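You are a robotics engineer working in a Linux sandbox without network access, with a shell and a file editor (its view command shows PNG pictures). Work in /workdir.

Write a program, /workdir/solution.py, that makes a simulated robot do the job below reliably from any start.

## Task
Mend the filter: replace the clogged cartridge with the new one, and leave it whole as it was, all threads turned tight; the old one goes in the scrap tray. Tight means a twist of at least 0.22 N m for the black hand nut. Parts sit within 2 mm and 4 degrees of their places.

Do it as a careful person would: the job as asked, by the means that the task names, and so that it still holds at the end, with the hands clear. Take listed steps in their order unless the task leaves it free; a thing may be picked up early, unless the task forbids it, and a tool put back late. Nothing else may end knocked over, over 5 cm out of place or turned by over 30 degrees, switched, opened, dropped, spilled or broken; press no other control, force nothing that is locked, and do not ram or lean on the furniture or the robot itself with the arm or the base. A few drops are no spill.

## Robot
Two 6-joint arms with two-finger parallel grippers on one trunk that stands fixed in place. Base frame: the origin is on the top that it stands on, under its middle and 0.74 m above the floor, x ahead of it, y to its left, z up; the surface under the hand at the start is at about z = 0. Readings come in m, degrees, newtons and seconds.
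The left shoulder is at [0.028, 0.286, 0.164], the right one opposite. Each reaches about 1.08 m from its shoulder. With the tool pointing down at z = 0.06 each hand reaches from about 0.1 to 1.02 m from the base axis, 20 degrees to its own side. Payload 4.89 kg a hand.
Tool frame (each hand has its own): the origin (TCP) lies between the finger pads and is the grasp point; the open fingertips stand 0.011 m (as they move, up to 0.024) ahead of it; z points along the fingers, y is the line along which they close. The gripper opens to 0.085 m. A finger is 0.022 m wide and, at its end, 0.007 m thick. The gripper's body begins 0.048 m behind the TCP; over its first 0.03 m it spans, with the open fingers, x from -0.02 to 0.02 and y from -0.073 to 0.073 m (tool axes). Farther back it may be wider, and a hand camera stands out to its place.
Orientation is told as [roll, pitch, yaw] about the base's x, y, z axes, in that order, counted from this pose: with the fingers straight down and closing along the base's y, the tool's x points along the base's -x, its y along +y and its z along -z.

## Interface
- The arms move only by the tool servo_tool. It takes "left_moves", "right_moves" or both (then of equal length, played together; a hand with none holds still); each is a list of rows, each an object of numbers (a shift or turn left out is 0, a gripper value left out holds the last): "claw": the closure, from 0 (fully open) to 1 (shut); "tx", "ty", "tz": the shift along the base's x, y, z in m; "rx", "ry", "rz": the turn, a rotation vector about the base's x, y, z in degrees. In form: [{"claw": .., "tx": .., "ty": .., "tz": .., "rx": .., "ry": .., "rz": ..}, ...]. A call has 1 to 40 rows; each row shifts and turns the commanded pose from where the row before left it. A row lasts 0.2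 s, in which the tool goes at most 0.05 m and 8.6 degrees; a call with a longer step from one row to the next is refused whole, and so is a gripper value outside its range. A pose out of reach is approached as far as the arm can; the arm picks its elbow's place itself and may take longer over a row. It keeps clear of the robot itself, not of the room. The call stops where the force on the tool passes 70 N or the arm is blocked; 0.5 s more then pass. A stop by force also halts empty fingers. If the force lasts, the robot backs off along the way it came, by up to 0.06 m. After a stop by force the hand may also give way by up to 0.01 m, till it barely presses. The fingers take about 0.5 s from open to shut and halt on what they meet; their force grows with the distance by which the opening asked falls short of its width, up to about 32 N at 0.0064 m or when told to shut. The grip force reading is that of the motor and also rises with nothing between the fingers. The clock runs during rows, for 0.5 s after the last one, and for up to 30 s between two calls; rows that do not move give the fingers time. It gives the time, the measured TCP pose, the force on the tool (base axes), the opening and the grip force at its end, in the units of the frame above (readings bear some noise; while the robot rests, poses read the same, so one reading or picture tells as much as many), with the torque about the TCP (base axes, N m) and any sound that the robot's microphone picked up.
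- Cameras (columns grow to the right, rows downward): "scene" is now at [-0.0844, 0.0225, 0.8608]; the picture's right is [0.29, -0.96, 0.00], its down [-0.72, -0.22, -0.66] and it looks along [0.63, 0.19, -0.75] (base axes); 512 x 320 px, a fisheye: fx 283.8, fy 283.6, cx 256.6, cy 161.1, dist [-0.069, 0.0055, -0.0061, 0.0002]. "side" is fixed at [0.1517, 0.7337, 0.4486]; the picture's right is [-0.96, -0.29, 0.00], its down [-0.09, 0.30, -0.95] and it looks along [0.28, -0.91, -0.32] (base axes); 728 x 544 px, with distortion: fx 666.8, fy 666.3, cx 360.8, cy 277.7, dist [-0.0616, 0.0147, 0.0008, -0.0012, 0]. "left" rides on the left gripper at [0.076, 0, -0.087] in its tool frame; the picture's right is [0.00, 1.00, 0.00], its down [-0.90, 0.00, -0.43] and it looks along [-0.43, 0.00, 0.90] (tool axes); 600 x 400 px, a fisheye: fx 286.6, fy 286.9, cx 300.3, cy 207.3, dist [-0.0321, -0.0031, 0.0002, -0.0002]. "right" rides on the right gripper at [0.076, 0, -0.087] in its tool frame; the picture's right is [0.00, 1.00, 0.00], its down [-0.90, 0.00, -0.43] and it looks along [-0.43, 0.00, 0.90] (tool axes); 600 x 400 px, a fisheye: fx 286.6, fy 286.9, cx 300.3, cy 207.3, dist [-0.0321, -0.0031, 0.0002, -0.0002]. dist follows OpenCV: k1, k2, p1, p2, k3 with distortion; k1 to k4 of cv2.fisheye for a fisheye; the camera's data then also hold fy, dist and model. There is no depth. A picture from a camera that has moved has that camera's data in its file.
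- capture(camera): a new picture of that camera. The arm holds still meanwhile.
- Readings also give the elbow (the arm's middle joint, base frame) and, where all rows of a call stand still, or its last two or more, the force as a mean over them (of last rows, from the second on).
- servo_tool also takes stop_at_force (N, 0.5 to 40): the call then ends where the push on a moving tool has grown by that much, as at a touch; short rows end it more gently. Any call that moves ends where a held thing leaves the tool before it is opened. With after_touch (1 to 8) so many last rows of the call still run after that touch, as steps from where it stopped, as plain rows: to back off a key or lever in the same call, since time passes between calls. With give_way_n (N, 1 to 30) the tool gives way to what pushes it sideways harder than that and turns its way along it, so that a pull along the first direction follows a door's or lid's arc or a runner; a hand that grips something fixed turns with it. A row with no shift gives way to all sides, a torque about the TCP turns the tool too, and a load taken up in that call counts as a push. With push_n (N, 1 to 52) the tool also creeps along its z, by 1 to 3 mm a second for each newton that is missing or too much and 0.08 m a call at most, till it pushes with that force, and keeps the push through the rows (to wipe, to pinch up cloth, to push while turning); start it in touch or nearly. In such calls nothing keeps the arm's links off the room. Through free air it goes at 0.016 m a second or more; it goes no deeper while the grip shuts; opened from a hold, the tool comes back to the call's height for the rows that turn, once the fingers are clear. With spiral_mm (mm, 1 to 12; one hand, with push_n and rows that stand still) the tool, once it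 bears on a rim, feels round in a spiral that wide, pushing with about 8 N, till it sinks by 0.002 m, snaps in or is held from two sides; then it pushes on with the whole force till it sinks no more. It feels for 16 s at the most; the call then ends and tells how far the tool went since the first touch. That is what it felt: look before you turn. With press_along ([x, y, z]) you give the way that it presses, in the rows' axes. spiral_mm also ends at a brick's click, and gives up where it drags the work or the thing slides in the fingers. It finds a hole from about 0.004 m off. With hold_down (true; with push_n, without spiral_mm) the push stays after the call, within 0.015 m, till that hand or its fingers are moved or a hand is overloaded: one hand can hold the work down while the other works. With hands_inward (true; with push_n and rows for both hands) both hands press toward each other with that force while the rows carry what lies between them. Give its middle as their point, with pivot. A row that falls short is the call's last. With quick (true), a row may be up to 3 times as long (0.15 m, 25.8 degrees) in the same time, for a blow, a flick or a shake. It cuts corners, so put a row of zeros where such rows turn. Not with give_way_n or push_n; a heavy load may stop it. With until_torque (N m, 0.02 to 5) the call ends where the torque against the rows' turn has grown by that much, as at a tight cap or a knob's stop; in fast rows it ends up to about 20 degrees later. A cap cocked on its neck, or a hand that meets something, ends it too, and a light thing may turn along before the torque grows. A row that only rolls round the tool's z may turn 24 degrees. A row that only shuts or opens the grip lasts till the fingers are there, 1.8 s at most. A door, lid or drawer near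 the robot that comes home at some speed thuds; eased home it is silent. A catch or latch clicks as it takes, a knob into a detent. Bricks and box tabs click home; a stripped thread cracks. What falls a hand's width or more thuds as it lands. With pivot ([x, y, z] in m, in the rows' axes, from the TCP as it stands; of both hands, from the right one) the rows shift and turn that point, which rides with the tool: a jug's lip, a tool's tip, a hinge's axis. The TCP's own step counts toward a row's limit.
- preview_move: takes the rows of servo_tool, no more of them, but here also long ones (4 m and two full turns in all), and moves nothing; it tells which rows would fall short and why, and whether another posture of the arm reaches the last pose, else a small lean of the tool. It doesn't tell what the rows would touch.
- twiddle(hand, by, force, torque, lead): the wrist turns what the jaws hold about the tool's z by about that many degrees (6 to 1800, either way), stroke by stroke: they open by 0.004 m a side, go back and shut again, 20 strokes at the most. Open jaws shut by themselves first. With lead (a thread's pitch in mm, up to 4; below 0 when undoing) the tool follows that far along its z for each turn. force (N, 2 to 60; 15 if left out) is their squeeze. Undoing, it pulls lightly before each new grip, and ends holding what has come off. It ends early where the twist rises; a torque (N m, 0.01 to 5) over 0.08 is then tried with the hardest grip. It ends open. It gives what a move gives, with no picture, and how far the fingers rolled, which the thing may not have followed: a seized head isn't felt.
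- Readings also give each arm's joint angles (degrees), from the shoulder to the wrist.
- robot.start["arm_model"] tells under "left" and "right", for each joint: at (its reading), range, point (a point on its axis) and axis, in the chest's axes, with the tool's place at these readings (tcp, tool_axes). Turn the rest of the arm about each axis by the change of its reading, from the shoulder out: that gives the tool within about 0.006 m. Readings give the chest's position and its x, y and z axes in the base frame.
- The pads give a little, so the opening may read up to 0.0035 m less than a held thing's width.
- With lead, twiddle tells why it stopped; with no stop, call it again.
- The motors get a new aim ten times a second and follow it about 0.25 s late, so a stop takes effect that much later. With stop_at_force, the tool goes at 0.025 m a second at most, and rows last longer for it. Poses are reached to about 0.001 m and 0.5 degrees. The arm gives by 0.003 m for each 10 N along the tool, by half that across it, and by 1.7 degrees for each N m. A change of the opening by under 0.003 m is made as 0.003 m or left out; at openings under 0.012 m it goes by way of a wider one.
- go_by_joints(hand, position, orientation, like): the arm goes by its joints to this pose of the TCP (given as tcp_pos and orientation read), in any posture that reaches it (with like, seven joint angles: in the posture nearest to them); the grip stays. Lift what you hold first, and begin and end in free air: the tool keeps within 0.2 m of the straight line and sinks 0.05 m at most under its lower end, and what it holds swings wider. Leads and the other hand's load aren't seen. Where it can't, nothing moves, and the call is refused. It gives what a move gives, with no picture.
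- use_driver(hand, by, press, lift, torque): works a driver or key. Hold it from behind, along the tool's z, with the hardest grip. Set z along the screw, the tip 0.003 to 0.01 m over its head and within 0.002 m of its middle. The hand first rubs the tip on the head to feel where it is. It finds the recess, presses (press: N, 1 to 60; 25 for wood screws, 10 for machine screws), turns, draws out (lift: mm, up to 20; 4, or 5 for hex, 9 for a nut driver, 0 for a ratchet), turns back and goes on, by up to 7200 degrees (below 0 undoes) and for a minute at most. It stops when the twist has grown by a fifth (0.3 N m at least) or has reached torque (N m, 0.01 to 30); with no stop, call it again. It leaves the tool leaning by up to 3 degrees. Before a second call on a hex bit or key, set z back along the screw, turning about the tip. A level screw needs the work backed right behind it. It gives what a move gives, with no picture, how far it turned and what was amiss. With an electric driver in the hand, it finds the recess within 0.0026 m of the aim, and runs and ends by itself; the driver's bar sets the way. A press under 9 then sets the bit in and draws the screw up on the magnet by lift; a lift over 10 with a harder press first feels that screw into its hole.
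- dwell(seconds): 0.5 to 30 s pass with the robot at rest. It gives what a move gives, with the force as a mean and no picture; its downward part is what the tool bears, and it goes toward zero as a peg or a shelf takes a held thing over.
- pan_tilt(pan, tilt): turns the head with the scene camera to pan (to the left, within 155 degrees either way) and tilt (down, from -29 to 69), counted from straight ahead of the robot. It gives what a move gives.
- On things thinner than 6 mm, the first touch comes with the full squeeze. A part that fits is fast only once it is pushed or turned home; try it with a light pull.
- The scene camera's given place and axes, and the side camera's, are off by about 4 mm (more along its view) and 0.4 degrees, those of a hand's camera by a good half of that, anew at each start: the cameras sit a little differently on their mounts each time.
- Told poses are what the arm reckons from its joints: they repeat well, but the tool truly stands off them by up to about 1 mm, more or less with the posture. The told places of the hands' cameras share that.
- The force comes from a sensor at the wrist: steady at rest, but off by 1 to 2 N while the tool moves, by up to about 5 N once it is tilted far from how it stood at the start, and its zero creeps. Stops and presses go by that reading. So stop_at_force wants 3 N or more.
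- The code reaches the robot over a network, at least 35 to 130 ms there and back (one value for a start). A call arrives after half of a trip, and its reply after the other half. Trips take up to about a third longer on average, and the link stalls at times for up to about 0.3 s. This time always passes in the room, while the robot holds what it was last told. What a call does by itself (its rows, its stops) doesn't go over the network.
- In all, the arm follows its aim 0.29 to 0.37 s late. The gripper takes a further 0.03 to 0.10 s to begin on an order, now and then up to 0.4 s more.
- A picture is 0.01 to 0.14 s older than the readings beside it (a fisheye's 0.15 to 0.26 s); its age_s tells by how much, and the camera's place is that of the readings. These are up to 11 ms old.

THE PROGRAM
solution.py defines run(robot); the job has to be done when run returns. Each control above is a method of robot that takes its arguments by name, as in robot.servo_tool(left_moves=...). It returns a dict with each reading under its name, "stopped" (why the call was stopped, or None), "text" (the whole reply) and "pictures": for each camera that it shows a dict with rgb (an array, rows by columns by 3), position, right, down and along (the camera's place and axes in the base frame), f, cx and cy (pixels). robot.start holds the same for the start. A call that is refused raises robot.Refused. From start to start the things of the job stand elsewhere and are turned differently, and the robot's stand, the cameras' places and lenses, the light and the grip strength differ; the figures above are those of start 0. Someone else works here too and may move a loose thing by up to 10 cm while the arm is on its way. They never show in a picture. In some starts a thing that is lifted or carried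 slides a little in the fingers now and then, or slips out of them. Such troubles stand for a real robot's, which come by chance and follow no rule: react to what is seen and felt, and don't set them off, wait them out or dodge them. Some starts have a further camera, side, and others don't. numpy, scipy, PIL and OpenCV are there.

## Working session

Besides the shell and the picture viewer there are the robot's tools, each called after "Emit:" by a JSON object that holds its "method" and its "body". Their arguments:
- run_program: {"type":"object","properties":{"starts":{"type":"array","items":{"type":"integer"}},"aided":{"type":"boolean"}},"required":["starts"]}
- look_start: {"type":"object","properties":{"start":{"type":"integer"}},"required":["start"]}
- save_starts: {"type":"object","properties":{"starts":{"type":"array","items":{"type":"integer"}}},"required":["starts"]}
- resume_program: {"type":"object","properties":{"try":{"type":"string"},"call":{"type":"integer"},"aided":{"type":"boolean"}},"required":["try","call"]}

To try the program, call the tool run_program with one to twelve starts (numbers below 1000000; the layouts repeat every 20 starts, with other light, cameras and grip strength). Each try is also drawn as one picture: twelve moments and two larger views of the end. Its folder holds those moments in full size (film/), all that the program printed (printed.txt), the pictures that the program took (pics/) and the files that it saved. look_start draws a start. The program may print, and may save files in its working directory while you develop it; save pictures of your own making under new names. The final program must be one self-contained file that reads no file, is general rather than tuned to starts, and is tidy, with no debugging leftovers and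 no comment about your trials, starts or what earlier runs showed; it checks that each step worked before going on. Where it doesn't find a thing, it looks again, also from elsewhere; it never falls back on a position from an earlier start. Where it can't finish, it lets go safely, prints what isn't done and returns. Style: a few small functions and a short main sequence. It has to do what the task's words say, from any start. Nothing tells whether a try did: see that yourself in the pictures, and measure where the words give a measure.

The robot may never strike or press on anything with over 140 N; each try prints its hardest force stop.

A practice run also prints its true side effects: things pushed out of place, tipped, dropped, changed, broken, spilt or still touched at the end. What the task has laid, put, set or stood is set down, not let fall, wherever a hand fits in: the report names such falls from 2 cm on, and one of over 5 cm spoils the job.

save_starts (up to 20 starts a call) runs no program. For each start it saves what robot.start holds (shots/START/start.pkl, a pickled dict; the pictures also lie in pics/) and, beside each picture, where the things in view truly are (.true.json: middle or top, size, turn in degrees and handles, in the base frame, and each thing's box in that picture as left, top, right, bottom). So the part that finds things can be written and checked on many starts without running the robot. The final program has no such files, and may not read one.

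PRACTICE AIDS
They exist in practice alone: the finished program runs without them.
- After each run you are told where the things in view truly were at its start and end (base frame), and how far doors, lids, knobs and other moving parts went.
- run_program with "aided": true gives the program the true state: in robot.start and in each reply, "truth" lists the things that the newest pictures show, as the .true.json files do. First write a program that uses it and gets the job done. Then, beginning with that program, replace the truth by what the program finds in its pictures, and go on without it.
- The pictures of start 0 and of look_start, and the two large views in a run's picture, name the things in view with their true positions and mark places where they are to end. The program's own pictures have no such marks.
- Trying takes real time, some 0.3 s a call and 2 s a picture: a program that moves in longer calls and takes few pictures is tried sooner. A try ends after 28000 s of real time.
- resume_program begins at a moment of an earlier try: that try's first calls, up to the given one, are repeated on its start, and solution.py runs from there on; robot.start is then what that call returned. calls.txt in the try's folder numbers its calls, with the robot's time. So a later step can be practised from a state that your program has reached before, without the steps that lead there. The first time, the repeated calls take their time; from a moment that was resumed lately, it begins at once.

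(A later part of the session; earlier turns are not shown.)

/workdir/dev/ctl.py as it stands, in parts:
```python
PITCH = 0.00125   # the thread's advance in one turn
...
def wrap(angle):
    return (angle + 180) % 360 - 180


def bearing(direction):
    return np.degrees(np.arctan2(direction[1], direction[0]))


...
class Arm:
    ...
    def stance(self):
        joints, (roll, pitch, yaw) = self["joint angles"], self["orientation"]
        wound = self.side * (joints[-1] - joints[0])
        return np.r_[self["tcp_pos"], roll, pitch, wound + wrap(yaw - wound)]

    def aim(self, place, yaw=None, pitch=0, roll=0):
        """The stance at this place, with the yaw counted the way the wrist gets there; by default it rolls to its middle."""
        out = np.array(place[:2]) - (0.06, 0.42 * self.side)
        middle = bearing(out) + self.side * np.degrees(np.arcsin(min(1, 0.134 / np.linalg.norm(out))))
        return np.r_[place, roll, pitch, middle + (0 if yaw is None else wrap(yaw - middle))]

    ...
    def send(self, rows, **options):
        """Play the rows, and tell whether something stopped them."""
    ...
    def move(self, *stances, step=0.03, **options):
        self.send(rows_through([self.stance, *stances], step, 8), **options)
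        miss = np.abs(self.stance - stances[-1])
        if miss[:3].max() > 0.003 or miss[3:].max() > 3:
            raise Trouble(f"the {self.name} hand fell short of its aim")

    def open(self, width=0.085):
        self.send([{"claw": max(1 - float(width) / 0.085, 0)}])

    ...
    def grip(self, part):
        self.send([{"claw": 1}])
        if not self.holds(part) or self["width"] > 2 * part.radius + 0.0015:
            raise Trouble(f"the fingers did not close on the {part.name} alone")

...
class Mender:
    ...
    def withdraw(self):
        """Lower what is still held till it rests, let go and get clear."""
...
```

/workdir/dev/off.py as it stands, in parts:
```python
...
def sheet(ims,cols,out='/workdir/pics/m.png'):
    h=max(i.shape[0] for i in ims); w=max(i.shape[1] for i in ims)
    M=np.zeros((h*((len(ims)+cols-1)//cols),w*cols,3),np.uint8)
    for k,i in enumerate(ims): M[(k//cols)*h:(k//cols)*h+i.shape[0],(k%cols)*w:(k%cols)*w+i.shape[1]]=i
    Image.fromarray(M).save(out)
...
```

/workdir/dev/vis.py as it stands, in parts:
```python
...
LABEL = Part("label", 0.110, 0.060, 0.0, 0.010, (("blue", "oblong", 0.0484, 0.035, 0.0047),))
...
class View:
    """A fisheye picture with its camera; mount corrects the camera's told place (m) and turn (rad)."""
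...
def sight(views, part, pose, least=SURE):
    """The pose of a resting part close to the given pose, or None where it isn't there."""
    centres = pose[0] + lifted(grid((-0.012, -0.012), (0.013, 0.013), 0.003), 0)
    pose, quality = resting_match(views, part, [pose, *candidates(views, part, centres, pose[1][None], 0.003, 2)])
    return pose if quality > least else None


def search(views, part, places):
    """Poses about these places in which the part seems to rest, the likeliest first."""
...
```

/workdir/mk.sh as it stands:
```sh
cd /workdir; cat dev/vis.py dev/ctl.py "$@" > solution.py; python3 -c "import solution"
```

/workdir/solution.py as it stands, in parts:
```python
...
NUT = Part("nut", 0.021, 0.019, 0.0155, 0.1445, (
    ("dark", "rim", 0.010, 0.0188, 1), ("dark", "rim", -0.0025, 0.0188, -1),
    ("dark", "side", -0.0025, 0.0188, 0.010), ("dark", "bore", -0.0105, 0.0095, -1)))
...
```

Emit:
{"method": "run_program", "body": {"starts": [310,311,312,313,314,315,316,317,318,319]}}

```text
start 310: the program ran to its end; ended at 951 s after 524 calls; force stops 0; side effects: none; picture: runs/035_start310/film.png
truly, at the start (base frame, m): water filter head middle [0.395, 0.056, 0.076], turned -62.0 degrees; new cartridge middle [0.205, 0.255, 0.02], turned -91.0 degrees; clear filter bell middle [0.395, 0.056, 0.083], turned -62.0 degrees; black hand nut middle [0.395, 0.056, 0.144], turned -62.0 degrees; clogged cartridge middle [0.395, 0.056, 0.079], turned -62.0 degrees; scrap tray top [0.349, -0.196, 0.003], turned -102.0 degrees; water filter leaflet middle [0.6, 0.156, 0.133], turned -88.0 degrees; scrap tray middle [0.349, -0.196, 0.015], turned -102.0 degrees
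truly, at the end (base frame, m): 
Setback: the bell slipped out of the fingers.
Setback: the nut has not yet shown that it is tight.
Setback: the nut has not yet shown that it is tight.
The nut took a twist of 0.34 N m.
The filter is mended.

start 311: the program ran to its end; ended at 724 s after 377 calls; force stops 0; side effects: none; picture: runs/035_start311/film.png
truly, at the start (base frame, m): water filter head middle [0.352, 0.073, 0.076], turned -73.0 degrees; new cartridge middle [0.289, 0.292, 0.057], turned 24.0 degrees; clear filter bell middle [0.352, 0.073, 0.083], turned -73.0 degrees; black hand nut middle [0.352, 0.073, 0.144], turned -73.0 degrees; clogged cartridge middle [0.352, 0.073, 0.079], turned -73.0 degrees; scrap tray top [0.327, -0.144, 0.003], turned -112.0 degrees; water filter leaflet middle [0.544, 0.189, 0.133], turned -89.0 degrees; scrap tray middle [0.327, -0.144, 0.015], turned -112.0 degrees; small green board middle [0.291, 0.33, 0.005], turned -107.0 degrees
truly, at the end (base frame, m): water filter head middle [0.352, 0.073, 0.076], turned -73.0 degrees; new cartridge middle [0.352, 0.073, 0.079], turned -49.0 degrees; clear filter bell middle [0.352, 0.073, 0.083], turned 165.0 degrees; black hand nut middle [0.352, 0.073, 0.145], turned 47.0 degrees; clogged cartridge middle [0.326, -0.144, 0.051], turned -60.0 degrees; scrap tray top [0.327, -0.144, 0.003], turned -112.0 degrees; water filter leaflet middle [0.544, 0.189, 0.133], turned -89.0 degrees; tall coffee glass middle [0.435, -0.52, 0.066], turned -90.0 degrees
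The nut took a twist of 0.30 N m.
The filter is mended.

start 312: the program ran to its end; ended at 956 s after 496 calls; force stops 0; side effects: none; picture: runs/035_start312/film.png
truly, at the start (base frame, m): water filter head middle [0.35, -0.048, 0.076], turned -111.0 degrees; new cartridge middle [0.241, 0.215, 0.057], turned -167.0 degrees; clear filter bell middle [0.35, -0.048, 0.083], turned -111.0 degrees; black hand nut middle [0.35, -0.048, 0.144], turned -111.0 degrees; clogged cartridge middle [0.35, -0.048, 0.079], turned -111.0 degrees; scrap tray top [0.317, -0.247, 0.003], turned -82.0 degrees; water filter leaflet middle [0.553, 0.056, 0.133], turned -86.0 degrees; tall coffee glass middle [0.435, -0.62, 0.066], turned -90.0 degrees; small green board middle [0.319, 0.228, 0.005], turned -104.0 degrees
truly, at the end (base frame, m): water filter head middle [0.351, -0.047, 0.076], turned -111.0 degrees; new cartridge middle [0.35, -0.046, 0.079], turned 114.0 degrees; clear filter bell middle [0.351, -0.047, 0.083], turned 121.0 degrees; black hand nut middle [0.351, -0.047, 0.145], turned 172.0 degrees; clogged cartridge middle [0.317, -0.247, 0.051], turned -90.0 degrees; scrap tray top [0.317, -0.247, 0.003], turned -82.0 degrees
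Setback: the bell slipped out of the fingers.
Setback: the nut is no longer under the hand.
Setback: the nut slipped out of the fingers.
The nut took a twist of 0.32 N m.
The filter is mended.

start 313: the program ran to its end; ended at 780 s after 396 calls; force stops 0; side effects: none; picture: runs/035_start313/film.png
truly, at the start (base frame, m): water filter head middle [0.19, 0.033, 0.076], turned -96.0 degrees; new cartridge middle [0.371, 0.191, 0.057], turned 32.0 degrees; clear filter bell middle [0.19, 0.033, 0.083], turned -96.0 degrees; black hand nut middle [0.19, 0.033, 0.144], turned -96.0 degrees; clogged cartridge middle [0.19, 0.033, 0.079], turned -96.0 degrees; scrap tray top [0.333, -0.181, 0.003], turned -103.0 degrees; water filter leaflet middle [0.559, 0.087, 0.133], turned -86.0 degrees; small green board middle [0.314, 0.277, 0.005], turned -94.0 degrees; scrap tray middle [0.333, -0.181, 0.015], turned -103.0 degrees
truly, at the end (base frame, m): water filter head middle [0.19, 0.033, 0.076], turned -96.0 degrees; new cartridge middle [0.19, 0.033, 0.079], turned -64.0 degrees; clear filter bell middle [0.19, 0.034, 0.083], turned 116.0 degrees; black hand nut middle [0.19, 0.033, 0.145], turned 107.0 degrees; clogged cartridge middle [0.331, -0.178, 0.051], turned -101.0 degrees; scrap tray top [0.333, -0.181, 0.003], turned -103.0 degrees; water filter leaflet middle [0.559, 0.087, 0.133], turned -86.0 degrees; tall coffee glass middle [0.435, -0.57, 0.066], turned -90.0 degrees
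Setback: the bell slipped out of the fingers.
Setback: the bell is no longer under the hand.
The nut took a twist of 0.31 N m.
The filter is mended.

start 314: the program ran to its end; ended at 879 s after 466 calls; force stops 0; side effects: none; picture: runs/035_start314/film.png
truly, at the start (base frame, m): water filter head middle [0.339, -0.053, 0.076], turned -67.0 degrees; new cartridge middle [0.284, 0.135, 0.057], turned -38.0 degrees; clear filter bell middle [0.339, -0.053, 0.083], turned -67.0 degrees; black hand nut middle [0.339, -0.053, 0.144], turned -67.0 degrees; clogged cartridge middle [0.339, -0.053, 0.079], turned -67.0 degrees; scrap tray top [0.338, -0.28, 0.003], turned -76.0 degrees; water filter leaflet middle [0.606, -0.032, 0.133], turned -91.0 degrees; small green board middle [0.354, 0.156, 0.005], turned -89.0 degrees; scrap tray middle [0.338, -0.28, 0.015], turned -76.0 degrees
truly, at the end (base frame, m): water filter head middle [0.339, -0.052, 0.076], turned -67.0 degrees; new cartridge middle [0.338, -0.052, 0.079], turned -36.0 degrees; clear filter bell middle [0.338, -0.052, 0.083], turned 55.0 degrees; black hand nut middle [0.339, -0.052, 0.145], turned 124.0 degrees; clogged cartridge middle [0.337, -0.282, 0.051], turned -60.0 degrees; scrap tray top [0.338, -0.28, 0.003], turned -76.0 degrees
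Setback: the bell is no longer under the hand.
Setback: the bell is not on its seat.
Setback: the nut has not yet shown that it is tight.
The nut took a twist of 0.31 N m.
The filter is mended.

start 315: the program ran to its end; ended at 721 s after 360 calls; force stops 0; side effects: none; picture: runs/035_start315/film.png
truly, at the start (base frame, m): water filter head middle [0.238, 0.026, 0.076], turned -106.0 degrees; new cartridge middle [0.275, 0.244, 0.057], turned -152.0 degrees; clear filter bell middle [0.238, 0.026, 0.083], turned -106.0 degrees; black hand nut middle [0.238, 0.026, 0.144], turned -106.0 degrees; clogged cartridge middle [0.238, 0.026, 0.079], turned -106.0 degrees; scrap tray top [0.349, -0.176, 0.003], turned -110.0 degrees; water filter leaflet middle [0.599, 0.094, 0.133], turned -89.0 degrees; scrap tray middle [0.349, -0.176, 0.015], turned -110.0 degrees; small green board middle [0.328, 0.253, 0.005], turned -67.0 degrees
truly, at the end (base frame, m): water filter head middle [0.238, 0.026, 0.076], turned -106.0 degrees; new cartridge middle [0.238, 0.026, 0.079], turned 102.0 degrees; clear filter bell middle [0.237, 0.026, 0.083], turned 75.0 degrees; black hand nut middle [0.238, 0.026, 0.145], turned -59.0 degrees; clogged cartridge middle [0.348, -0.175, 0.051], turned -90.0 degrees; scrap tray top [0.349, -0.176, 0.003], turned -110.0 degrees; tall coffee glass middle [0.485, -0.57, 0.066], turned -90.0 degrees; water filter leaflet middle [0.599, 0.094, 0.133], turned -89.0 degrees
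The nut took a twist of 0.31 N m.
The filter is mended.

start 316: the program ran to its end; ended at 1483 s after 768 calls; force stops 0; side effects: none; picture: runs/035_start316/film.png
truly, at the start (base frame, m): water filter head middle [0.334, 0.105, 0.076], turned -59.0 degrees; new cartridge middle [0.329, 0.267, 0.057], turned 68.0 degrees; clear filter bell middle [0.334, 0.105, 0.083], turned -59.0 degrees; black hand nut middle [0.334, 0.105, 0.144], turned -59.0 degrees; clogged cartridge middle [0.334, 0.105, 0.079], turned -59.0 degrees; scrap tray top [0.333, -0.152, 0.003], turned -102.0 degrees; water filter leaflet middle [0.555, 0.097, 0.133], turned -93.0 degrees; scrap tray middle [0.333, -0.152, 0.015], turned -102.0 degrees; small green board middle [0.29, 0.293, 0.005], turned -90.0 degrees
truly, at the end (base frame, m): water filter head middle [0.334, 0.106, 0.076], turned -59.0 degrees; new cartridge middle [0.334, 0.106, 0.079], turned 10.0 degrees; clear filter bell middle [0.333, 0.106, 0.083], turned 38.0 degrees; black hand nut middle [0.334, 0.106, 0.145], turned 164.0 degrees; clogged cartridge middle [0.333, -0.152, 0.051], turned -59.0 degrees; scrap tray top [0.334, -0.152, 0.003], turned -102.0 degrees; tall coffee glass middle [0.435, -0.52, 0.066], turned -90.0 degrees; water filter leaflet middle [0.555, 0.097, 0.133], turned -93.0 degrees
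Setback: the bell slipped out of the fingers.
Setback: the bell is no longer under the hand.
Setback: the bell slipped out of the fingers.
Setback: the bell slipped out of the fingers.
Setback: the nut has not yet shown that it is tight.
The nut took a twist of 0.41 N m.
The filter is mended.

start 317: the program ran to its end; ended at 743 s after 397 calls; force stops 0; side effects: none; picture: runs/035_start317/film.png
truly, at the start (base frame, m): water filter head middle [0.287, 0.049, 0.076], turned -64.0 degrees; new cartridge middle [0.386, 0.204, 0.057], turned -155.0 degrees; clear filter bell middle [0.287, 0.049, 0.083], turned -64.0 degrees; black hand nut middle [0.287, 0.049, 0.144], turned -64.0 degrees; clogged cartridge middle [0.287, 0.049, 0.079], turned -64.0 degrees; scrap tray top [0.343, -0.174, 0.003], turned -62.0 degrees; water filter leaflet middle [0.616, 0.132, 0.133], turned -93.0 degrees; small green board middle [0.335, 0.243, 0.005], turned -96.0 degrees; scrap tray middle [0.343, -0.174, 0.015], turned -62.0 degrees
truly, at the end (base frame, m): water filter head middle [0.287, 0.049, 0.076], turned -64.0 degrees; new cartridge middle [0.287, 0.049, 0.079], turned 133.0 degrees; clear filter bell middle [0.287, 0.049, 0.083], turned 174.0 degrees; black hand nut middle [0.287, 0.049, 0.145], turned 113.0 degrees; clogged cartridge middle [0.342, -0.174, 0.051], turned -60.0 degrees; scrap tray top [0.343, -0.174, 0.003], turned -62.0 degrees; water filter leaflet middle [0.616, 0.132, 0.133], turned -93.0 degrees; tall coffee glass middle [0.485, -0.57, 0.066], turned -90.0 degrees
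Setback: the nut has not yet shown that it is tight.
The nut took a twist of 0.31 N m.
The filter is mended.

start 318: the program ran to its end; ended at 727 s after 359 calls; force stops 0; side effects: none; picture: runs/035_start318/film.png
truly, at the start (base frame, m): water filter head middle [0.144, -0.033, 0.076], turned -58.0 degrees; new cartridge middle [0.344, 0.158, 0.057], turned -109.0 degrees; clear filter bell middle [0.144, -0.033, 0.083], turned -58.0 degrees; black hand nut middle [0.144, -0.033, 0.144], turned -58.0 degrees; clogged cartridge middle [0.144, -0.033, 0.079], turned -58.0 degrees; scrap tray top [0.333, -0.239, 0.003], turned -88.0 degrees; water filter leaflet middle [0.545, 0.046, 0.133], turned -90.0 degrees; tall coffee glass middle [0.435, -0.62, 0.066], turned -90.0 degrees; small green board middle [0.301, 0.191, 0.005], turned -106.0 degrees
truly, at the end (base frame, m): water filter head middle [0.144, -0.033, 0.076], turned -58.0 degrees; new cartridge middle [0.144, -0.033, 0.079], turned 74.0 degrees; clear filter bell middle [0.144, -0.033, 0.083], turned 179.0 degrees; black hand nut middle [0.144, -0.033, 0.145], turned 81.0 degrees; clogged cartridge middle [0.331, -0.238, 0.051], turned -61.0 degrees; scrap tray top [0.333, -0.239, 0.003], turned -88.0 degrees
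The nut took a twist of 0.33 N m.
The filter is mended.

start 319: the program ran to its end; ended at 721 s after 382 calls; force stops 0; side effects: none; picture: runs/035_start319/film.png
truly, at the start (base frame, m): water filter head middle [0.239, 0.051, 0.076], turned -109.0 degrees; new cartridge middle [0.397, 0.263, 0.057], turned -119.0 degrees; clear filter bell middle [0.239, 0.051, 0.083], turned -109.0 degrees; black hand nut middle [0.239, 0.051, 0.144], turned -109.0 degrees; clogged cartridge middle [0.239, 0.051, 0.079], turned -109.0 degrees; scrap tray top [0.369, -0.19, 0.003], turned -83.0 degrees; water filter leaflet middle [0.61, 0.182, 0.133], turned -90.0 degrees; small green board middle [0.385, 0.274, 0.005], turned -92.0 degrees; scrap tray middle [0.369, -0.19, 0.015], turned -83.0 degrees
truly, at the end (base frame, m): water filter head middle [0.238, 0.051, 0.076], turned -119.0 degrees; new cartridge middle [0.238, 0.05, 0.079], turned 121.0 degrees; clear filter bell middle [0.238, 0.052, 0.083], turned 61.0 degrees; black hand nut middle [0.238, 0.051, 0.145], turned 92.0 degrees; clogged cartridge middle [0.369, -0.188, 0.051], turned -90.0 degrees; scrap tray top [0.369, -0.19, 0.003], turned -83.0 degrees; water filter leaflet middle [0.61, 0.182, 0.133], turned -90.0 degrees; tall coffee glass middle [0.485, -0.57, 0.066], turned -90.0 degrees
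The nut took a twist of 0.30 N m.
The filter is mended.
```

```bash
cd /workdir/dev && cat > u1.py <<'E'
exec(open('off.py').read())
def pics(run): return sorted([f for f in glob.glob(f'/workdir/runs/{run}/pics/*.png') if '/000_' not in f],key=lambda f:int(f.split('/')[-1].split('_')[0]))
def load(f):
    p=json.load(open(f[:-3]+'json')); p['rgb']=np.array(Image.open(f).convert('RGB')); p['position']=np.array(p['position']); return View(p)
if __name__=='__main__':
    for f in pics('035_start319'):
        v=load(f)
        if np.linalg.norm(v.eye[:2]-(.238,.051))>.09: continue
        a=np.radians(-114); s=sight([v],LABEL,(np.array([.238,.051,.01]),np.array([np.sin(a),-np.cos(a),0])*[1,1,1]))
        if s is not None: print(f.split('/')[-1], s[0][:2]*1000, round(bearing(s[1]),1), round(v.eye[2],3))
    F=pics('035_start310'); print(F[-6:]); fl=sorted(glob.glob('/workdir/runs/035_start310/film/*')); print(fl[-4:])
    sheet([np.array(Image.open(f).convert('RGB')) for f in (F[-4],F[-3],F[-2],F[-1])],2)
E
python3 u1.py
```

```text
016_right.png [235.0  49.8] 161.3 0.347
019_right.png [234.4  50.4] 161.3 0.347
030_right.png [235.0  53.1] 161.3 0.346
033_right.png [234.8  53.1] 161.3 0.287
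037_right.png [234.6  50.2] 161.3 0.286
043_left.png [239.9  53.3] 160.9 0.347
046_left.png [240.1  52.8] 160.9 0.347
049_left.png [239.8  53.5] 161.1 0.348
053_left.png [237.8  53.6] 161.3 0.348
056_left.png [238.0  54.3] 161.6 0.288
067_left.png [239.9  52.9] 161.0 0.287
085_left.png [240.0  53.0] 161.2 0.287
161_left.png [239.8  53.0] 161.0 0.287
199_right.png [234.8  50.4] 161.6 0.287
251_right.png [234.8  49.9] 161.2 0.342
253_right.png [234.8  50.1] 161.3 0.342
284_right.png [234.7  51.0] 161.9 0.344
286_right.png [234.8  50.9] 161.9 0.344
332_right.png [235.0  50.5] 161.5 0.286
335_right.png [235.0  50.6] 161.6 0.286
344_right.png [234.8  50.2] 161.4 0.287
394_right.png [233.9  49.1] 151.2 0.286
['/workdir/runs/035_start310/pics/471_right.png', '/workdir/runs/035_start310/pics/520_right.png', '/workdir/runs/035_start310/pics/538_right.png', '/workdir/runs/035_start310/pics/554_right.png', '/workdir/runs/035_start310/pics/569_right.png', '/workdir/runs/035_start310/pics/572_right.png']
['/workdir/runs/035_start310/film/08_584s.png', '/workdir/runs/035_start310/film/09_766s.png', '/workdir/runs/035_start310/film/10_857s.png', '/workdir/runs/035_start310/film/11_951s.png']
```

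View /workdir/pics/m.png

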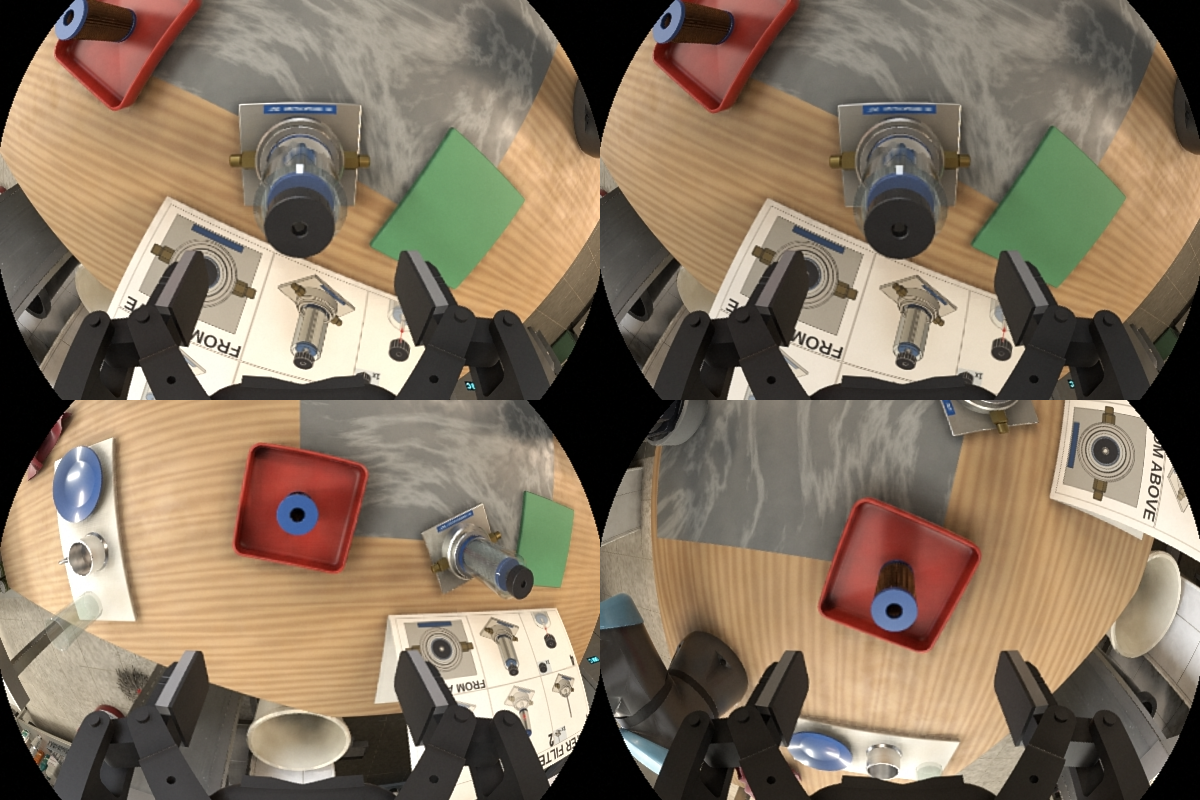

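```bash
cd /workdir && python3 - <<'E'
import re,glob,pickle
import numpy as np
rows=[]
for f in sorted(glob.glob('runs/0[23]*/log.txt')):
    if f[5:8]<'022': continue
    L=[l for l in open(f) if 'until_torque' in l]
    if not L: continue
    try: A=pickle.load(open(f.replace('log.txt','looks.pkl'),'rb'))
    except Exception: continue
    n0,n1=int(L[0].split()[0]),int(L[-1].split()[0])
    y=[(k,v['truth']['water filter head']['yaw']) for k,v in A.items() if 'water filter head' in v['truth']]
    b=[a for k,a in y if k<n0]; c=[a for k,a in y if k>n1]
    FT=[(eval(re.search(r'F (\[.*?\])',l)[1])[2],eval(re.search(r'T (\[.*?\])',l)[1])[2]) for l in L]
    row=re.search(r'row (\d+)',L[-1])
    rows.append((f[5:17],(c[0]-b[-1]) if b and c else None,y[-1][1]-y[0][1],len(L),row and int(row[1]),FT[-1],[x[0] for x in FT[:-1]],max([x[1] for x in FT[:-1]] or [0])))
rows.sort(key=lambda r:r[1] or 0)
for r in rows[:14]: print(*r)
print(len(rows)); print(sorted(r[1] for r in rows if r[1] is not None)); print(sorted(r[2] for r in rows)); print(sorted(r[5][1] for r in rows)); print(sorted(r[5][0] for r in rows))
E
sed -n 325,362p runs/035_start319/calls.txt | tr '\n' ';'
```

```text
025_start200 -1.0 0.0 7 39 (0.5, -0.19) [1.9, 0.4, 3.5, 0.1, -0.2, 0.1] 0.04
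027_start215 -1.0 1.0 7 39 (0.3, -0.16) [3.0, 0.7, 1.9, 2.7, 2.6, 0.9] 0.04
027_start216 -1.0 0.0 7 39 (0.9, -0.16) [3.3, 2.9, 3.4, 3.1, 3.1, 2.5] 0.06
029_start141 -1.0 0.0 7 38 (1.1, -0.04) [1.9, -0.1, 2.1, 1.9, 2.1, 2.0] 0.05
029_start150 -1.0 0.0 7 39 (-0.2, -0.12) [3.1, 0.7, 3.2, 3.4, 0.6, 2.3] 0.07
029_start152 -1.0 -1.0 7 39 (1.9, -0.09) [2.9, 1.0, 3.1, 1.9, 1.3, 5.5] 0.05
032_start143 -1.0 0.0 7 39 (-1.0, -0.15) [2.0, -1.0, -0.6, 1.3, -1.0, -0.7] 0.05
025_start2/l 0.0 0.0 7 39 (1.0, -0.17) [2.5, 1.5, 2.1, 3.2, 0.4, 3.2] 0.05
025_start201 0.0 0.0 7 39 (0.1, -0.17) [1.8, 2.0, 2.1, 2.4, 1.5, 2.6] 0.02
025_start203 0.0 0.0 7 38 (-0.5, -0.14) [-0.2, 3.3, 0.0, 2.4, -0.3, 0.3] 0.03
025_start204 0.0 0.0 7 38 (0.9, -0.15) [2.9, 2.7, 2.1, 3.1, 2.1, 2.7] 0.05
025_start210 0.0 1.0 7 37 (1.4, -0.03) [2.8, 3.1, 3.4, 2.8, 3.9, 0.7] 0.04
027_start203 0.0 1.0 7 37 (-0.4, -0.1) [0.7, 2.6, 2.5, 2.7, 3.5, 0.5] 0.08
027_start205 0.0 0.0 7 39 (0.5, -0.14) [1.5, 0.6, 0.7, 0.8, 2.9, 3.1] 0.05
50
[-1.0, -1.0, -1.0, -1.0, -1.0, -1.0, -1.0, 0.0, 0.0, 0.0, 0.0, 0.0, 0.0, 0.0, 0.0, 0.0, 0.0, 0.0, 0.0, 0.0, 0.0, 0.0, 0.0, 0.0, 0.0, 0.0, 0.0, 0.0, 0.0, 0.0, 0.0, 0.0, 0.0, 0.0, 0.0, 0.0, 0.0, 0.0, 0.0, 0.0, 1.0]
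[-1.0, 0.0, 0.0, 0.0, 0.0, 0.0, 0.0, 0.0, 0.0, 0.0, 0.0, 0.0, 0.0, 0.0, 0.0, 0.0, 0.0, 0.0, 0.0, 0.0, 0.0, 0.0, 0.0, 0.0, 0.0, 0.0, 0.0, 0.0, 0.0, 0.0, 0.0, 0.0, 0.0, 0.0, 0.0, 0.0, 0.0, 0.0, 0.0, 0.0, 0.0, 0.0, 0.0, 1.0, 1.0, 1.0, 1.0, 1.0, 1.0, 1.0]
[-0.26, -0.23, -0.22, -0.2, -0.2, -0.19, -0.19, -0.19, -0.19, -0.18, -0.18, -0.18, -0.17, -0.17, -0.17, -0.17, -0.17, -0.17, -0.16, -0.16, -0.16, -0.15, -0.15, -0.15, -0.15, -0.15, -0.15, -0.14, -0.14, -0.14, -0.14, -0.13, -0.12, -0.12, -0.12, -0.11, -0.1, -0.1, -0.09, -0.09, -0.09, -0.09, -0.09, -0.09, -0.08, -0.07, -0.07, -0.05, -0.04, -0.03]
[-1.0, -0.7, -0.7, -0.5, -0.4, -0.3, -0.3, -0.2, -0.2, -0.1, -0.1, 0.0, 0.0, 0.0, 0.0, 0.1, 0.1, 0.1, 0.2, 0.3, 0.3, 0.4, 0.5, 0.5, 0.5, 0.5, 0.5, 0.5, 0.6, 0.7, 0.7, 0.8, 0.9, 0.9, 0.9, 1.0, 1.0, 1.1, 1.1, 1.2, 1.3, 1.3, 1.4, 1.4, 1.4, 1.5, 1.9, 1.9, 2.1, 3.6]
325 612.7 s servo_tool;326 613.6 s servo_tool;327 625.3 s servo_tool;328 629.6 s servo_tool;329 630.5 s servo_tool;330 632.2 s servo_tool;331 633.1 s servo_tool;332 641.6 s servo_tool;333 645.5 s servo_tool;334 646.3 s servo_tool;335 648.0 s servo_tool;336 648.9 s servo_tool;337 658.0 s servo_tool;338 659.1 s servo_tool;339 660.3 s servo_tool;340 661.4 s servo_tool;341 663.1 s servo_tool;342 664.4 s servo_tool;343 667.6 s servo_tool;344 668.7 s servo_tool;345 670.0 s servo_tool;346 673.3 s servo_tool;347 674.2 s servo_tool;348 674.2 s capture;349 677.0 s servo_tool;350 678.7 s servo_tool;351 680.0 s servo_tool;352 683.1 s servo_tool;353 685.4 s servo_tool;354 686.3 s servo_tool;355 687.1 s servo_tool;356 688.0 s servo_tool;357 688.9 s servo_tool;358 689.8 s servo_tool;359 690.7 s servo_tool;360 691.6 s servo_tool;361 692.5 s servo_tool;362 693.3 s servo_tool;
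```

```bash
cd /workdir && cp solution.py dev/final_035.py && cp dev/ctl.py dev/ctl_035.py && cat > dev/x_snug.py <<'E'

def run(robot):
    np.set_printoptions(suppress=True, precision=2, linewidth=220)
    m = Mender(robot)
    if m.idle.stance[2] < m.arm.stance[2]: m.arm, m.idle = m.idle, m.arm
    arm = m.arm; m.rod = arm.stance[:2]
    def truth():
        T = {t['name']: t for t in robot.capture(camera=arm.name)['truth'] if 'centre' in t}
        try: return 'rel', wrap(T['black hand nut']['yaw'] - T['water filter head']['yaw']), 'head', T['water filter head']['yaw']
        except KeyError: return ()
    def tell(w): print(w, '%.1f z%.1f' % (arm.stance[5], arm.stance[2] * 1000), 'T', arm['ft_torque'][2], 'F', arm['contact_force'], *truth())
    tell('start')
    arm.send([{"rz": -8, "tz": -8 * PITCH / 360}] * 33); tell('33')
    for k in range(14):
        arm.send([{"rz": -4, "tz": -4 * PITCH / 360}]); tell(k)
    for press in (0.0015, 0.004):
        arm.send([{"claw": 0.3}] + [{"rz": 10}] * 5)
        arm.move(arm.aim([*m.rod, NUT.seat + NUT.grip], arm.stance[5])); arm.grip(NUT); arm.send([{"tz": -press}]); tell(press)
        for k in range(4):
            arm.send([{"rz": -4}]); tell(k)
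    m.withdraw()
E
sh mk.sh dev/x_snug.py
```

```text
(no output)
```

Emit:
{"method": "resume_program", "body": {"try": "runs/035_start319", "call": 336, "aided": true}}

```text
start 319: the program ran to its end; ended at 698 s after 61 calls; force stops 0; side effects: none; picture: runs/036_start319/film.png
truly, at the start (base frame, m): water filter head middle [0.239, 0.051, 0.076], turned -109.0 degrees; new cartridge middle [0.397, 0.263, 0.057], turned -119.0 degrees; clear filter bell middle [0.239, 0.051, 0.083], turned -109.0 degrees; black hand nut middle [0.239, 0.051, 0.144], turned -109.0 degrees; clogged cartridge middle [0.239, 0.051, 0.079], turned -109.0 degrees; scrap tray top [0.369, -0.19, 0.003], turned -83.0 degrees; water filter leaflet middle [0.61, 0.182, 0.133], turned -90.0 degrees; small green board middle [0.385, 0.274, 0.005], turned -92.0 degrees; scrap tray middle [0.369, -0.19, 0.015], turned -83.0 degrees
truly, at the end (base frame, m): water filter head middle [0.238, 0.051, 0.076], turned -109.0 degrees; new cartridge middle [0.238, 0.051, 0.079], turned 131.0 degrees; clear filter bell middle [0.239, 0.052, 0.083], turned 71.0 degrees; black hand nut middle [0.238, 0.051, 0.144], turned 90.0 degrees; clogged cartridge middle [0.369, -0.188, 0.051], turned -90.0 degrees; scrap tray top [0.369, -0.19, 0.003], turned -83.0 degrees; water filter leaflet middle [0.61, 0.182, 0.133], turned -90.0 degrees; tall coffee glass middle [0.485, -0.57, 0.066], turned -90.0 degrees
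start 209.7 z162.1 T -0.02 F [-1.1 -1.3  5.1] rel 157.0 head -109.0
33 -54.0 z161.0 T 0.04 F [-0.3 -0.6  3. ] rel -107.0 head -109.0
0 -58.0 z161.0 T 0.02 F [-0.4  0.3  2.5] rel -111.0 head -109.0
1 -62.2 z161.0 T 0.04 F [0.  0.3 1.9] rel -115.0 head -109.0
2 -66.2 z160.9 T 0.03 F [ 0.4 -0.3  2.5] rel -119.0 head -109.0
3 -70.2 z160.9 T 0.03 F [ 0.6 -0.2  3.3] rel -123.0 head -109.0
4 -74.2 z160.9 T 0.04 F [ 0.1 -0.1  2.8] rel -127.0 head -109.0
5 -78.0 z160.9 T 0.06 F [ 0.2 -0.2  2.3] rel -131.0 head -109.0
6 -81.9 z160.9 T 0.0 F [2.  0.4 1.3] rel -135.0 head -109.0
7 -85.9 z160.8 T 0.21 F [-1.7 -0.9  2.9] rel -139.0 head -109.0
8 -89.7 z160.7 T 0.23 F [ 0.2 -1.9  5. ] rel -143.0 head -109.0
9 -93.4 z160.6 T 0.26 F [0.4 0.4 1.6] rel -147.0 head -109.0
10 -97.2 z160.5 T 0.39 F [0.3 0.1 2.4] rel -150.0 head -109.0
11 -101.2 z160.5 T 0.64 F [ 0.9  0.6 -0.6] rel -154.0 head -109.0
12 -104.9 z160.4 T 0.51 F [ 0.1 -0.8 -0.3] rel -158.0 head -109.0
13 -108.7 z160.3 T 0.67 F [ 0.2 -0.9 -0.7] rel -161.0 head -109.0
0.0015 -60.1 z160.2 T 0.02 F [ 0.  -1.8  5.5] rel -161.0 head -109.0
0 -63.5 z159.8 T 0.35 F [-1.3 -0.7  4.1] rel -161.0 head -109.0
1 -67.7 z159.7 T 0.28 F [0.3 0.1 1.8] rel -161.0 head -109.0
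2 -71.7 z159.6 T 0.26 F [-1.  -0.7  4.1] rel -161.0 head -109.0
3 -74.9 z159.5 T 0.53 F [0.4 0.5 3.6] rel -161.0 head -109.0
0.004 -26.0 z160.0 T 0.07 F [-1.5 -2.9  6.6] rel -161.0 head -109.0
0 -29.2 z159.7 T 0.4 F [-2.5 -4.7  5.9] rel -161.0 head -109.0
1 -33.4 z159.3 T 0.37 F [-1.6 -2.9  5.8] rel -161.0 head -109.0
2 -37.7 z158.9 T 0.27 F [-0.7 -1.7  5.9] rel -161.0 head -109.0
3 -41.9 z158.8 T 0.12 F [-1.  -2.8  3.4] rel -161.0 head -109.0
```

```bash
cd /workdir && sh mk.sh && ls runs/*/x.txt | head -20; for f in $(grep -l "rel" runs/*/x.txt | tail -2); do echo $f; sed -E 's/\| .*//; s/ +/ /g; s/head (-?[0-9.]+) \[[^]]*\]/head \1/' $f | cut -c1-130 | head -48; done
```

```text
runs/021_start25/x.txt
runs/022_start25/x.txt
runs/023_start25/x.txt
runs/024_start25/x.txt
runs/026_start0/x.txt
runs/026_start1/x.txt
runs/026_start11/x.txt
runs/026_start2/x.txt
runs/026_start25/x.txt
runs/026_start28/x.txt
runs/026_start3/x.txt
runs/026_start6/x.txt
runs/026_start7/x.txt
runs/026_start9/x.txt
runs/023_start25/x.txt
1 {'claw': 0.3176470588235295} {} -175.5 z159.9 [ 0.05 0.04 -0.01] F [ 0.1 -0.3 -0.1] g 0.1 0.0584 rel 63.0 head -88.0 
5 {} -175.5 z205.1 [-0.03 0.06 -0.01] F [ 0.3 0.2 -0.5] g 0.1 0.0584 rel 63.0 head -88.0 
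1 {'claw': 0.0} {} -175.5 z205.1 [-0.03 0.05 -0.01] F [ 0.2 0.2 -0.7] g 0.0 0.0851 rel 63.0 head -88.0 
18 {} -31.7 z204.8 [ 0.03 0. -0.02] F [-0.1 -0.2 -0.5] g 0.0 0.0851 rel 63.0 head -88.0 
5 {} -31.9 z203.5 [ 0.02 0.04 -0.01] F [ 0.1 -0.1 -0.3] g 0.1 0.0851 rel 63.0 head -88.0 
1 {'claw': 0.7000000000000001} {} -31.9 z203.4 [ 0.04 0. -0.01] F [-0.1 -0.2 -0.5] g 0.0 0.0257 rel 63.0 head -88.0 
12 {'stop_at_force': 4} -31.9 z178.5 [-0.01 0.03 0. ] F [ 0.2 -0.1 0.7] g 0.0 0.0257 rel 63.0 head -88.0 stopped in row 12 (left h
8 {} {'push_n': 48} -31.9 z178.4 [0.27 0.46 0.01] F [-8.8 6.8 48.9] g 5.6 0.0244 rel 63.0 head -88.0 
1 {'rz': -2} {} -33.1 z178.4 [0.28 0.43 0.16] F [-9.4 6.8 49.3] g 5.9 0.0244 rel 61.0 head -88.0 
1 {'rz': -2} {} -35.3 z178.4 [0.3 0.41 0.2 ] F [-9.7 6.4 49.1] g 5.7 0.0244 rel 59.0 head -88.0 
1 {'rz': -2} {} -36.9 z178.4 [0.34 0.37 0.25] F [-9.9 6.1 49. ] g 5.6 0.0244 rel 58.0 head -88.0 
1 {'rz': -2} {} -39.1 z178.4 [0.2 0.47 0.29] F [-9.3 6.9 48.9] g 5.6 0.0244 rel 56.0 head -88.0 
1 {'rz': -2} {} -41.2 z178.4 [0.22 0.41 0.31] F [-9.6 6.9 48.9] g 6.3 0.0244 rel 53.0 head -88.0 
1 {'rz': -2} {} -43.1 z178.4 [0.24 0.39 0.41] F [-9.7 6.6 48.8] g 5.3 0.0244 rel 52.0 head -88.0 
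1 {'rz': -2} {} -44.9 z178.4 [0.24 0.36 0.43] F [-9.9 6.7 48.5] g 5.4 0.0244 rel 50.0 head -88.0 
6 {} -45.8 z198.6 [ 0.06 0.01 -0.03] F [-0.1 -0.3 -0.4] g 0.0 0.0257 rel 50.0 head -88.0 stopped in row 6 (left hand): the held th
True
1 {'claw': 0.4623529411764705} {} -45.8 z198.6 [ 0.08 0. -0.03] F [-0.1 -0.5 -0.8] g 0.2 0.0455 rel 50.0 head -88.0 
5 {} -45.8 z243.6 [ 0.09 0.04 -0.01] F [ 0.1 -0.5 -0.1] g 0.1 0.0455 rel 50.0 head -88.0 
1 {'claw': 0.0} {} -45.8 z243.5 [ 0.06 0.06 -0.01] F [ 0.3 -0.4 -0.2] g 0.0 0.0851 rel 50.0 head -88.0 
2 {} -31.6 z243.4 [ 0.01 0. -0.02] F [ 0. 0. -0.8] g 0.0 0.0851 rel 50.0 head -88.0 
6 {} -31.7 z203.6 [0.04 0.03 0. ] F [ 0.1 -0.3 -0.2] g 0.0 0.0851 rel 50.0 head -88.0 
1 {'claw': 0.7000000000000001} {} -31.7 z203.6 [0.03 0.04 0. ] F [ 0.1 -0.3 -0.3] g 0.1 0.0251 rel 50.0 head -88.0 
13 {'stop_at_force': 4} -31.7 z178.5 [ 0.04 -0.01 0. ] F [-0.2 -0.2 0.6] g 0.1 0.0251 rel 50.0 head -88.0 stopped in row 13 (left 
8 {} {'push_n': 48} -31.7 z178.5 [ 0.19 0.38 -0.01] F [-9.8 6.8 49.2] g 5.8 0.0248 rel 50.0 head -88.0 
1 {'rz': -2} {} -32.9 z178.5 [0.27 0.37 0.34] F [-10.5 6.1 51.4] g 5.6 0.0248 rel 49.0 head -88.0 
1 {'rz': -2} {} -34.7 z178.5 [0.03 0.46 0.38] F [-11.3 5.8 51.7] g 5.7 0.0248 rel 49.0 head -88.0 
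1 {'rz': -2} {} -36.6 z178.6 [ 0.05 -0.01 0. ] F [ 0.4 -0.6 3.7] g 0.1 0.0231 rel 49.0 head -88.0 stopped in row 1 (left hand): th
1 {'rz': -2} {} -38.7 z178.4 [0.11 0.07 0. ] F [-0.4 -0.2 1. ] g 0.1 0.0261 rel 49.0 head -88.0 
1 {'rz': -2} {} -40.9 z178.4 [0.03 0.03 0. ] F [ 0.1 -0.1 -0.3] g 0.1 0.0261 rel 49.0 head -88.0 
1 {'rz': -2} {} -42.9 z178.4 [ 0.04 0.05 -0.01] F [ 0.2 -0.3 -0.3] g 0.0 0.0261 rel 49.0 head -88.0 
1 {'rz': -2} {} -44.7 z178.4 [-0.01 0.05 0. ] F [ 0.2 0. -0.1] g 0.0 0.0261 rel 49.0 head -88.0 
1 {'rz': -2} {} -46.9 z178.4 [-0.01 0.01 -0.01] F [-0.1 0.1 -0.3] g 0.1 0.0261 rel 49.0 head -88.0 
1 {'rz': -2} {} -48.7 z178.4 [-0.03 0.03 -0.02] F [ 0. 0.3 -0.2] g 0.1 0.0261 rel 49.0 head -88.0 
1 {'rz': -2} {} -50.7 z178.4 [-0.01 0.04 0. ] F [0. 0.2 0. ] g 0.0 0.0261 rel 49.0 head -88.0 
1 {'rz': -2} {} -52.9 z178.4 [ 0.01 0.05 -0.02] F [ 0.2 -0.1 -0.2] g 0.1 0.0261 rel 49.0 head -88.0 
6 {} -52.9 z222.8 [ 0.03 0.06 -0.02] F [ 0.3 -0.2 -0.6] g 0.0 0.0261 rel 49.0 head -88.0 
False
1 {'claw': 0.4576470588235294} {} -52.9 z222.6 [ 0.03 0.03 -0.02] F [ 0.1 -0.2 -0.7] g 0.0 0.0459 rel 49.0 head -88.0 
5 {} -52.8 z267.7 [ 0.03 0.02 -0.01] F [ 0. -0.3 -0.5] g 0.1 0.0459 rel 49.0 head -88.0 
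1 {'claw': 0.0} {} -52.8 z267.5 [ 0.06 0.01 -0.02] F [ 0. -0.5 -0.5] g 0.0 0.0851 rel 49.0 head -88.0 
17 {} 8.7 z420.1 [ 0.1 -0.03 -0.01] F [-0.2 -0.8 -0.4] g 0.0 0.0851 rel 49.0 head -88.0 
runs/024_start25/x.txt
1 {'claw': 0.3176470588235295} {} -175.5 z159.9 [ 0.02 0.07 -0.01] F [ 0.3 -0.1 -0.4] g 0.1 0.0584 rel 63.0 head -88.0 
5 {} -175.5 z205.5 [-0.03 0.05 -0.01] F [ 0.3 0.3 -0.5] g 0.1 0.0584 rel 63.0 head -88.0 
1 {'claw': 0.0} {} -175.5 z205.3 [-0.06 0.05 -0.01] F [ 0.2 0.4 -0.4] g 0.0 0.0851 rel 63.0 head -88.0 
18 {} -31.6 z205.1 [ 0.03 0. -0.03] F [-0.1 -0.2 -0.4] g 0.0 0.0851 rel 63.0 head -88.0 
5 {} -31.8 z203.6 [ 0.07 0.04 -0.01] F [ 0.2 -0.5 -0.2] g 0.1 0.0851 rel 63.0 head -88.0 
1 {'claw': 0.7000000000000001} {} -31.8 z203.5 [ 0.09 0.01 -0.02] F [ 0. -0.6 -0.4] g 0.0 0.0257 rel 63.0 head -88.0 
13 {'stop_at_force': 4} -31.8 z178.5 [0.02 0.08 0. ] F [ 0.6 -0.3 0.4] g 0.1 0.0257 rel 63.0 head -88.0 stopped in row 13 (left ha
3 {} {'push_n': 48} -33.6 z177.9 [ 0.27 0.37 -0.16] F [-9.7 7.4 46.4] g 12.6 0.0284 rel 61.0 head -88.0 
3 {} {'push_n': 48} -35.2 z178.3 [0.2 0.38 0.13] F [-9.2 6.8 46.6] g 4.8 0.0251 rel 59.0 head -88.0 
3 {} {'push_n': 48} -37.1 z178.3 [0.22 0.43 0.24] F [-9.1 6.5 46.8] g 4.6 0.0251 rel 58.0 head -88.0 
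3 {} {'push_n': 48} -39.3 z178.3 [0.15 0.44 0.28] F [-9. 7.1 46.7] g 5.1 0.0251 rel 55.0 head -88.0 
3 {} {'push_n': 48} -41.0 z178.3 [0.25 0.4 0.32] F [-9.1 6.3 46.3] g 5.9 0.0257 rel 54.0 head -88.0 
3 {} {'push_n': 48} -42.1 z178.4 [ 0.03 -0.02 -0.01] F [ 0. -0.6 1. ] g 0.0 0.0251 rel 53.0 head -88.0 stopped in row 3 (left hand
3 {} {'push_n': 48} -43.9 z178.5 [0.24 0.32 0.32] F [-9. 6.9 45.1] g 7.0 0.0224 rel 52.0 head -88.0 
4 {} -44.1 z187.2 [ 0.06 0.02 -0.01] F [ 0. -0.4 -0.2] g 0.1 0.0257 rel 52.0 head -88.0 stopped in row 4 (left hand): the held thi
1 {'claw': 0.4623529411764705} {} -44.0 z187.1 [ 0.03 -0.01 -0.01] F [-0.2 -0.2 -0.7] g 0.1 0.0455 rel 52.0 head -88.0 
5 {} -44.0 z232.3 [-0.01 0.04 -0.02] F [ 0.1 0. -0.4] g 0.0 0.0455 rel 52.0 head -88.0 
1 {'claw': 0.0} {} -44.0 z232.1 [ 0.03 0.05 -0.03] F [ 0.2 -0.3 -0.4] g 0.0 0.0851 rel 52.0 head -88.0 
True
1 {'claw': 0} {} -44.0 z232.1 [ 0.05 0.04 -0.02] F [ 0.2 -0.4 -0.5] g 0.0 0.0851 rel 52.0 head -88.0 
6 {} -44.0 z277.1 [ 0.03 -0.01 -0.02] F [-0.2 -0.2 -0.5] g 0.0 0.0851 rel 52.0 head -88.0 
1 {'claw': 0.0} {} -44.0 z277.2 [ 0.04 0.02 -0.02] F [ 0.1 -0.4 -0.3] g 0.1 0.0851 rel 52.0 head -88.0 
2 {} -32.1 z277.1 [ 0.04 0.04 -0.01] F [ 0.2 -0.3 -0.3] g 0.0 0.0851 rel 52.0 head -88.0 
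7 {} -32.2 z203.6 [ 0.06 0. -0.01] F [-0.2 -0.5 0.1] g 0.1 0.0851 rel 52.0 head -88.0 
1 {'claw': 0.7000000000000001} {} -31.7 z203.3 [ 0.07 0.02 -0.01] F [ 0. -0.5 0.1] g 0.1 0.0251 rel 52.0 head -88.0 
12 {'stop_at_force': 4} -32.2 z178.7 [0.01 0.06 0. ] F [ 0.4 -0.1 0.6] g 0.0 0.0251 rel 52.0 head -88.0 stopped in row 12 (left ha
3 {} {'push_n': 48} -33.8 z178.7 [0.2 0.39 0.26] F [-8.5 6.1 44.1] g 4.8 0.0241 rel 51.0 head -88.0 
3 {} {'push_n': 48} -35.4 z178.6 [0.2 0.36 0.39] F [-9.5 6.6 49.2] g 5.1 0.0241 rel 50.0 head -88.0 
3 {} {'push_n': 48} -37.1 z178.6 [0.01 0.01 0. ] F [-0.8 -0.2 2.3] g 0.1 0.0261 rel 49.0 head -88.0 stopped in row 3 (left hand): 
3 {} {'push_n': 48} -38.7 z178.5 [0.43 0.18 0.23] F [-7.7 7.1 43.1] g 3.8 0.0231 rel 49.0 head -88.0 
3 {} {'push_n': 48} -40.4 z178.5 [0.43 0.27 0.46] F [-8.1 7.1 47.3] g 4.8 0.0231 rel 48.0 head -88.0 
3 {} {'push_n': 48} -42.3 z178.5 [0.16 0.4 0.41] F [-6.6 3.6 47.2] g 4.9 0.0238 rel 48.0 head -88.0 
3 {} {'push_n': 48} -44.6 z178.5 [0.08 0.43 0.38] F [-5.7 4.2 48.1] g 5.8 0.0241 rel 48.0 head -88.0 
3 {} {'push_n': 48} -46.6 z178.4 [0.08 0.53 0.36] F [-5.1 3.6 48.6] g 5.9 0.0241 rel 48.0 head -88.0 
3 {} {'push_n': 48} -48.6 z178.3 [-0.09 0.59 0.3 ] F [-5.8 2.7 48.4] g 5.6 0.0241 rel 48.0 head -88.0 
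3 {} {'push_n': 48} -50.2 z178.7 [ 0.08 -0.04 0.01] F [-0.9 -1.1 3.7] g 0.0 0.0251 rel 48.0 head -88.0 stopped in row 3 (left hand
3 {} {'push_n': 48} -52.0 z178.4 [0.34 0.33 0.28] F [-5.6 7.6 44.7] g 5.9 0.0231 rel 48.0 head -88.0 
3 {} {'push_n': 48} -53.3 z178.5 [ 0.09 -0.02 0.01] F [-0.1 -1.5 4. ] g 0.1 0.0261 rel 47.0 head -88.0 stopped in row 3 (left hand
3 {} {'push_n': 48} -55.0 z177.6 [ 0.56 -0.06 0.21] F [ 0.9 10.2 41.2] g 5.7 0.0257 rel 47.0 head -88.0 
3 {} {'push_n': 48} -56.7 z176.2 [0.42 0. 0.27] F [-1.5 10.3 45.5] g 11.8 0.0304 rel 48.0 head -89.0 
3 {} {'push_n': 48} -59.0 z175.8 [0.35 0.14 0.17] F [-0.5 5.6 45.6] g 13.0 0.0307 rel 48.0 head -89.0 
3 {} {'push_n': 48} -60.9 z175.2 [0.25 0.21 0.21] F [-3.7 5.6 46.1] g 14.8 0.0317 rel 48.0 head -89.0 
3 {} {'push_n': 48} -63.1 z174.4 [0.16 0.19 0.08] F [-5.1 5.1 45.1] g 16.9 0.0327 rel 48.0 head -89.0 
3 {} {'push_n': 48} -65.0 z169.6 [ 0.37 0.12 -0.02] F [-0.1 2.1 35.5] g 17.9 0.0396 rel 48.0 head -89.0 
3 {} {'push_n': 48} -67.1 z143.6 [ 0.09 0.08 -0.01] F [ 1. -2.3 8.4] g 0.4 0.0736 rel 48.0 head -89.0 
3 {} {'push_n': 48} -69.3 z130.2 [0.02 0.12 0.05] F [ 0. -0.8 18.3] g 0.0 0.0881 rel 48.0 head -89.0 
3 {} {'push_n': 48} -71.1 z128.1 [-0.14 0.57 0.18] F [-3.9 3.8 46.6] g 0.0 0.0881 rel 48.0 head -89.0 
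3 {} {'push_n': 48} -72.9 z128.1 [-0.34 0.58 0.21] F [-1.5 2.7 46.7] g 0.1 0.0881 rel 48.0 head -89.0 
```

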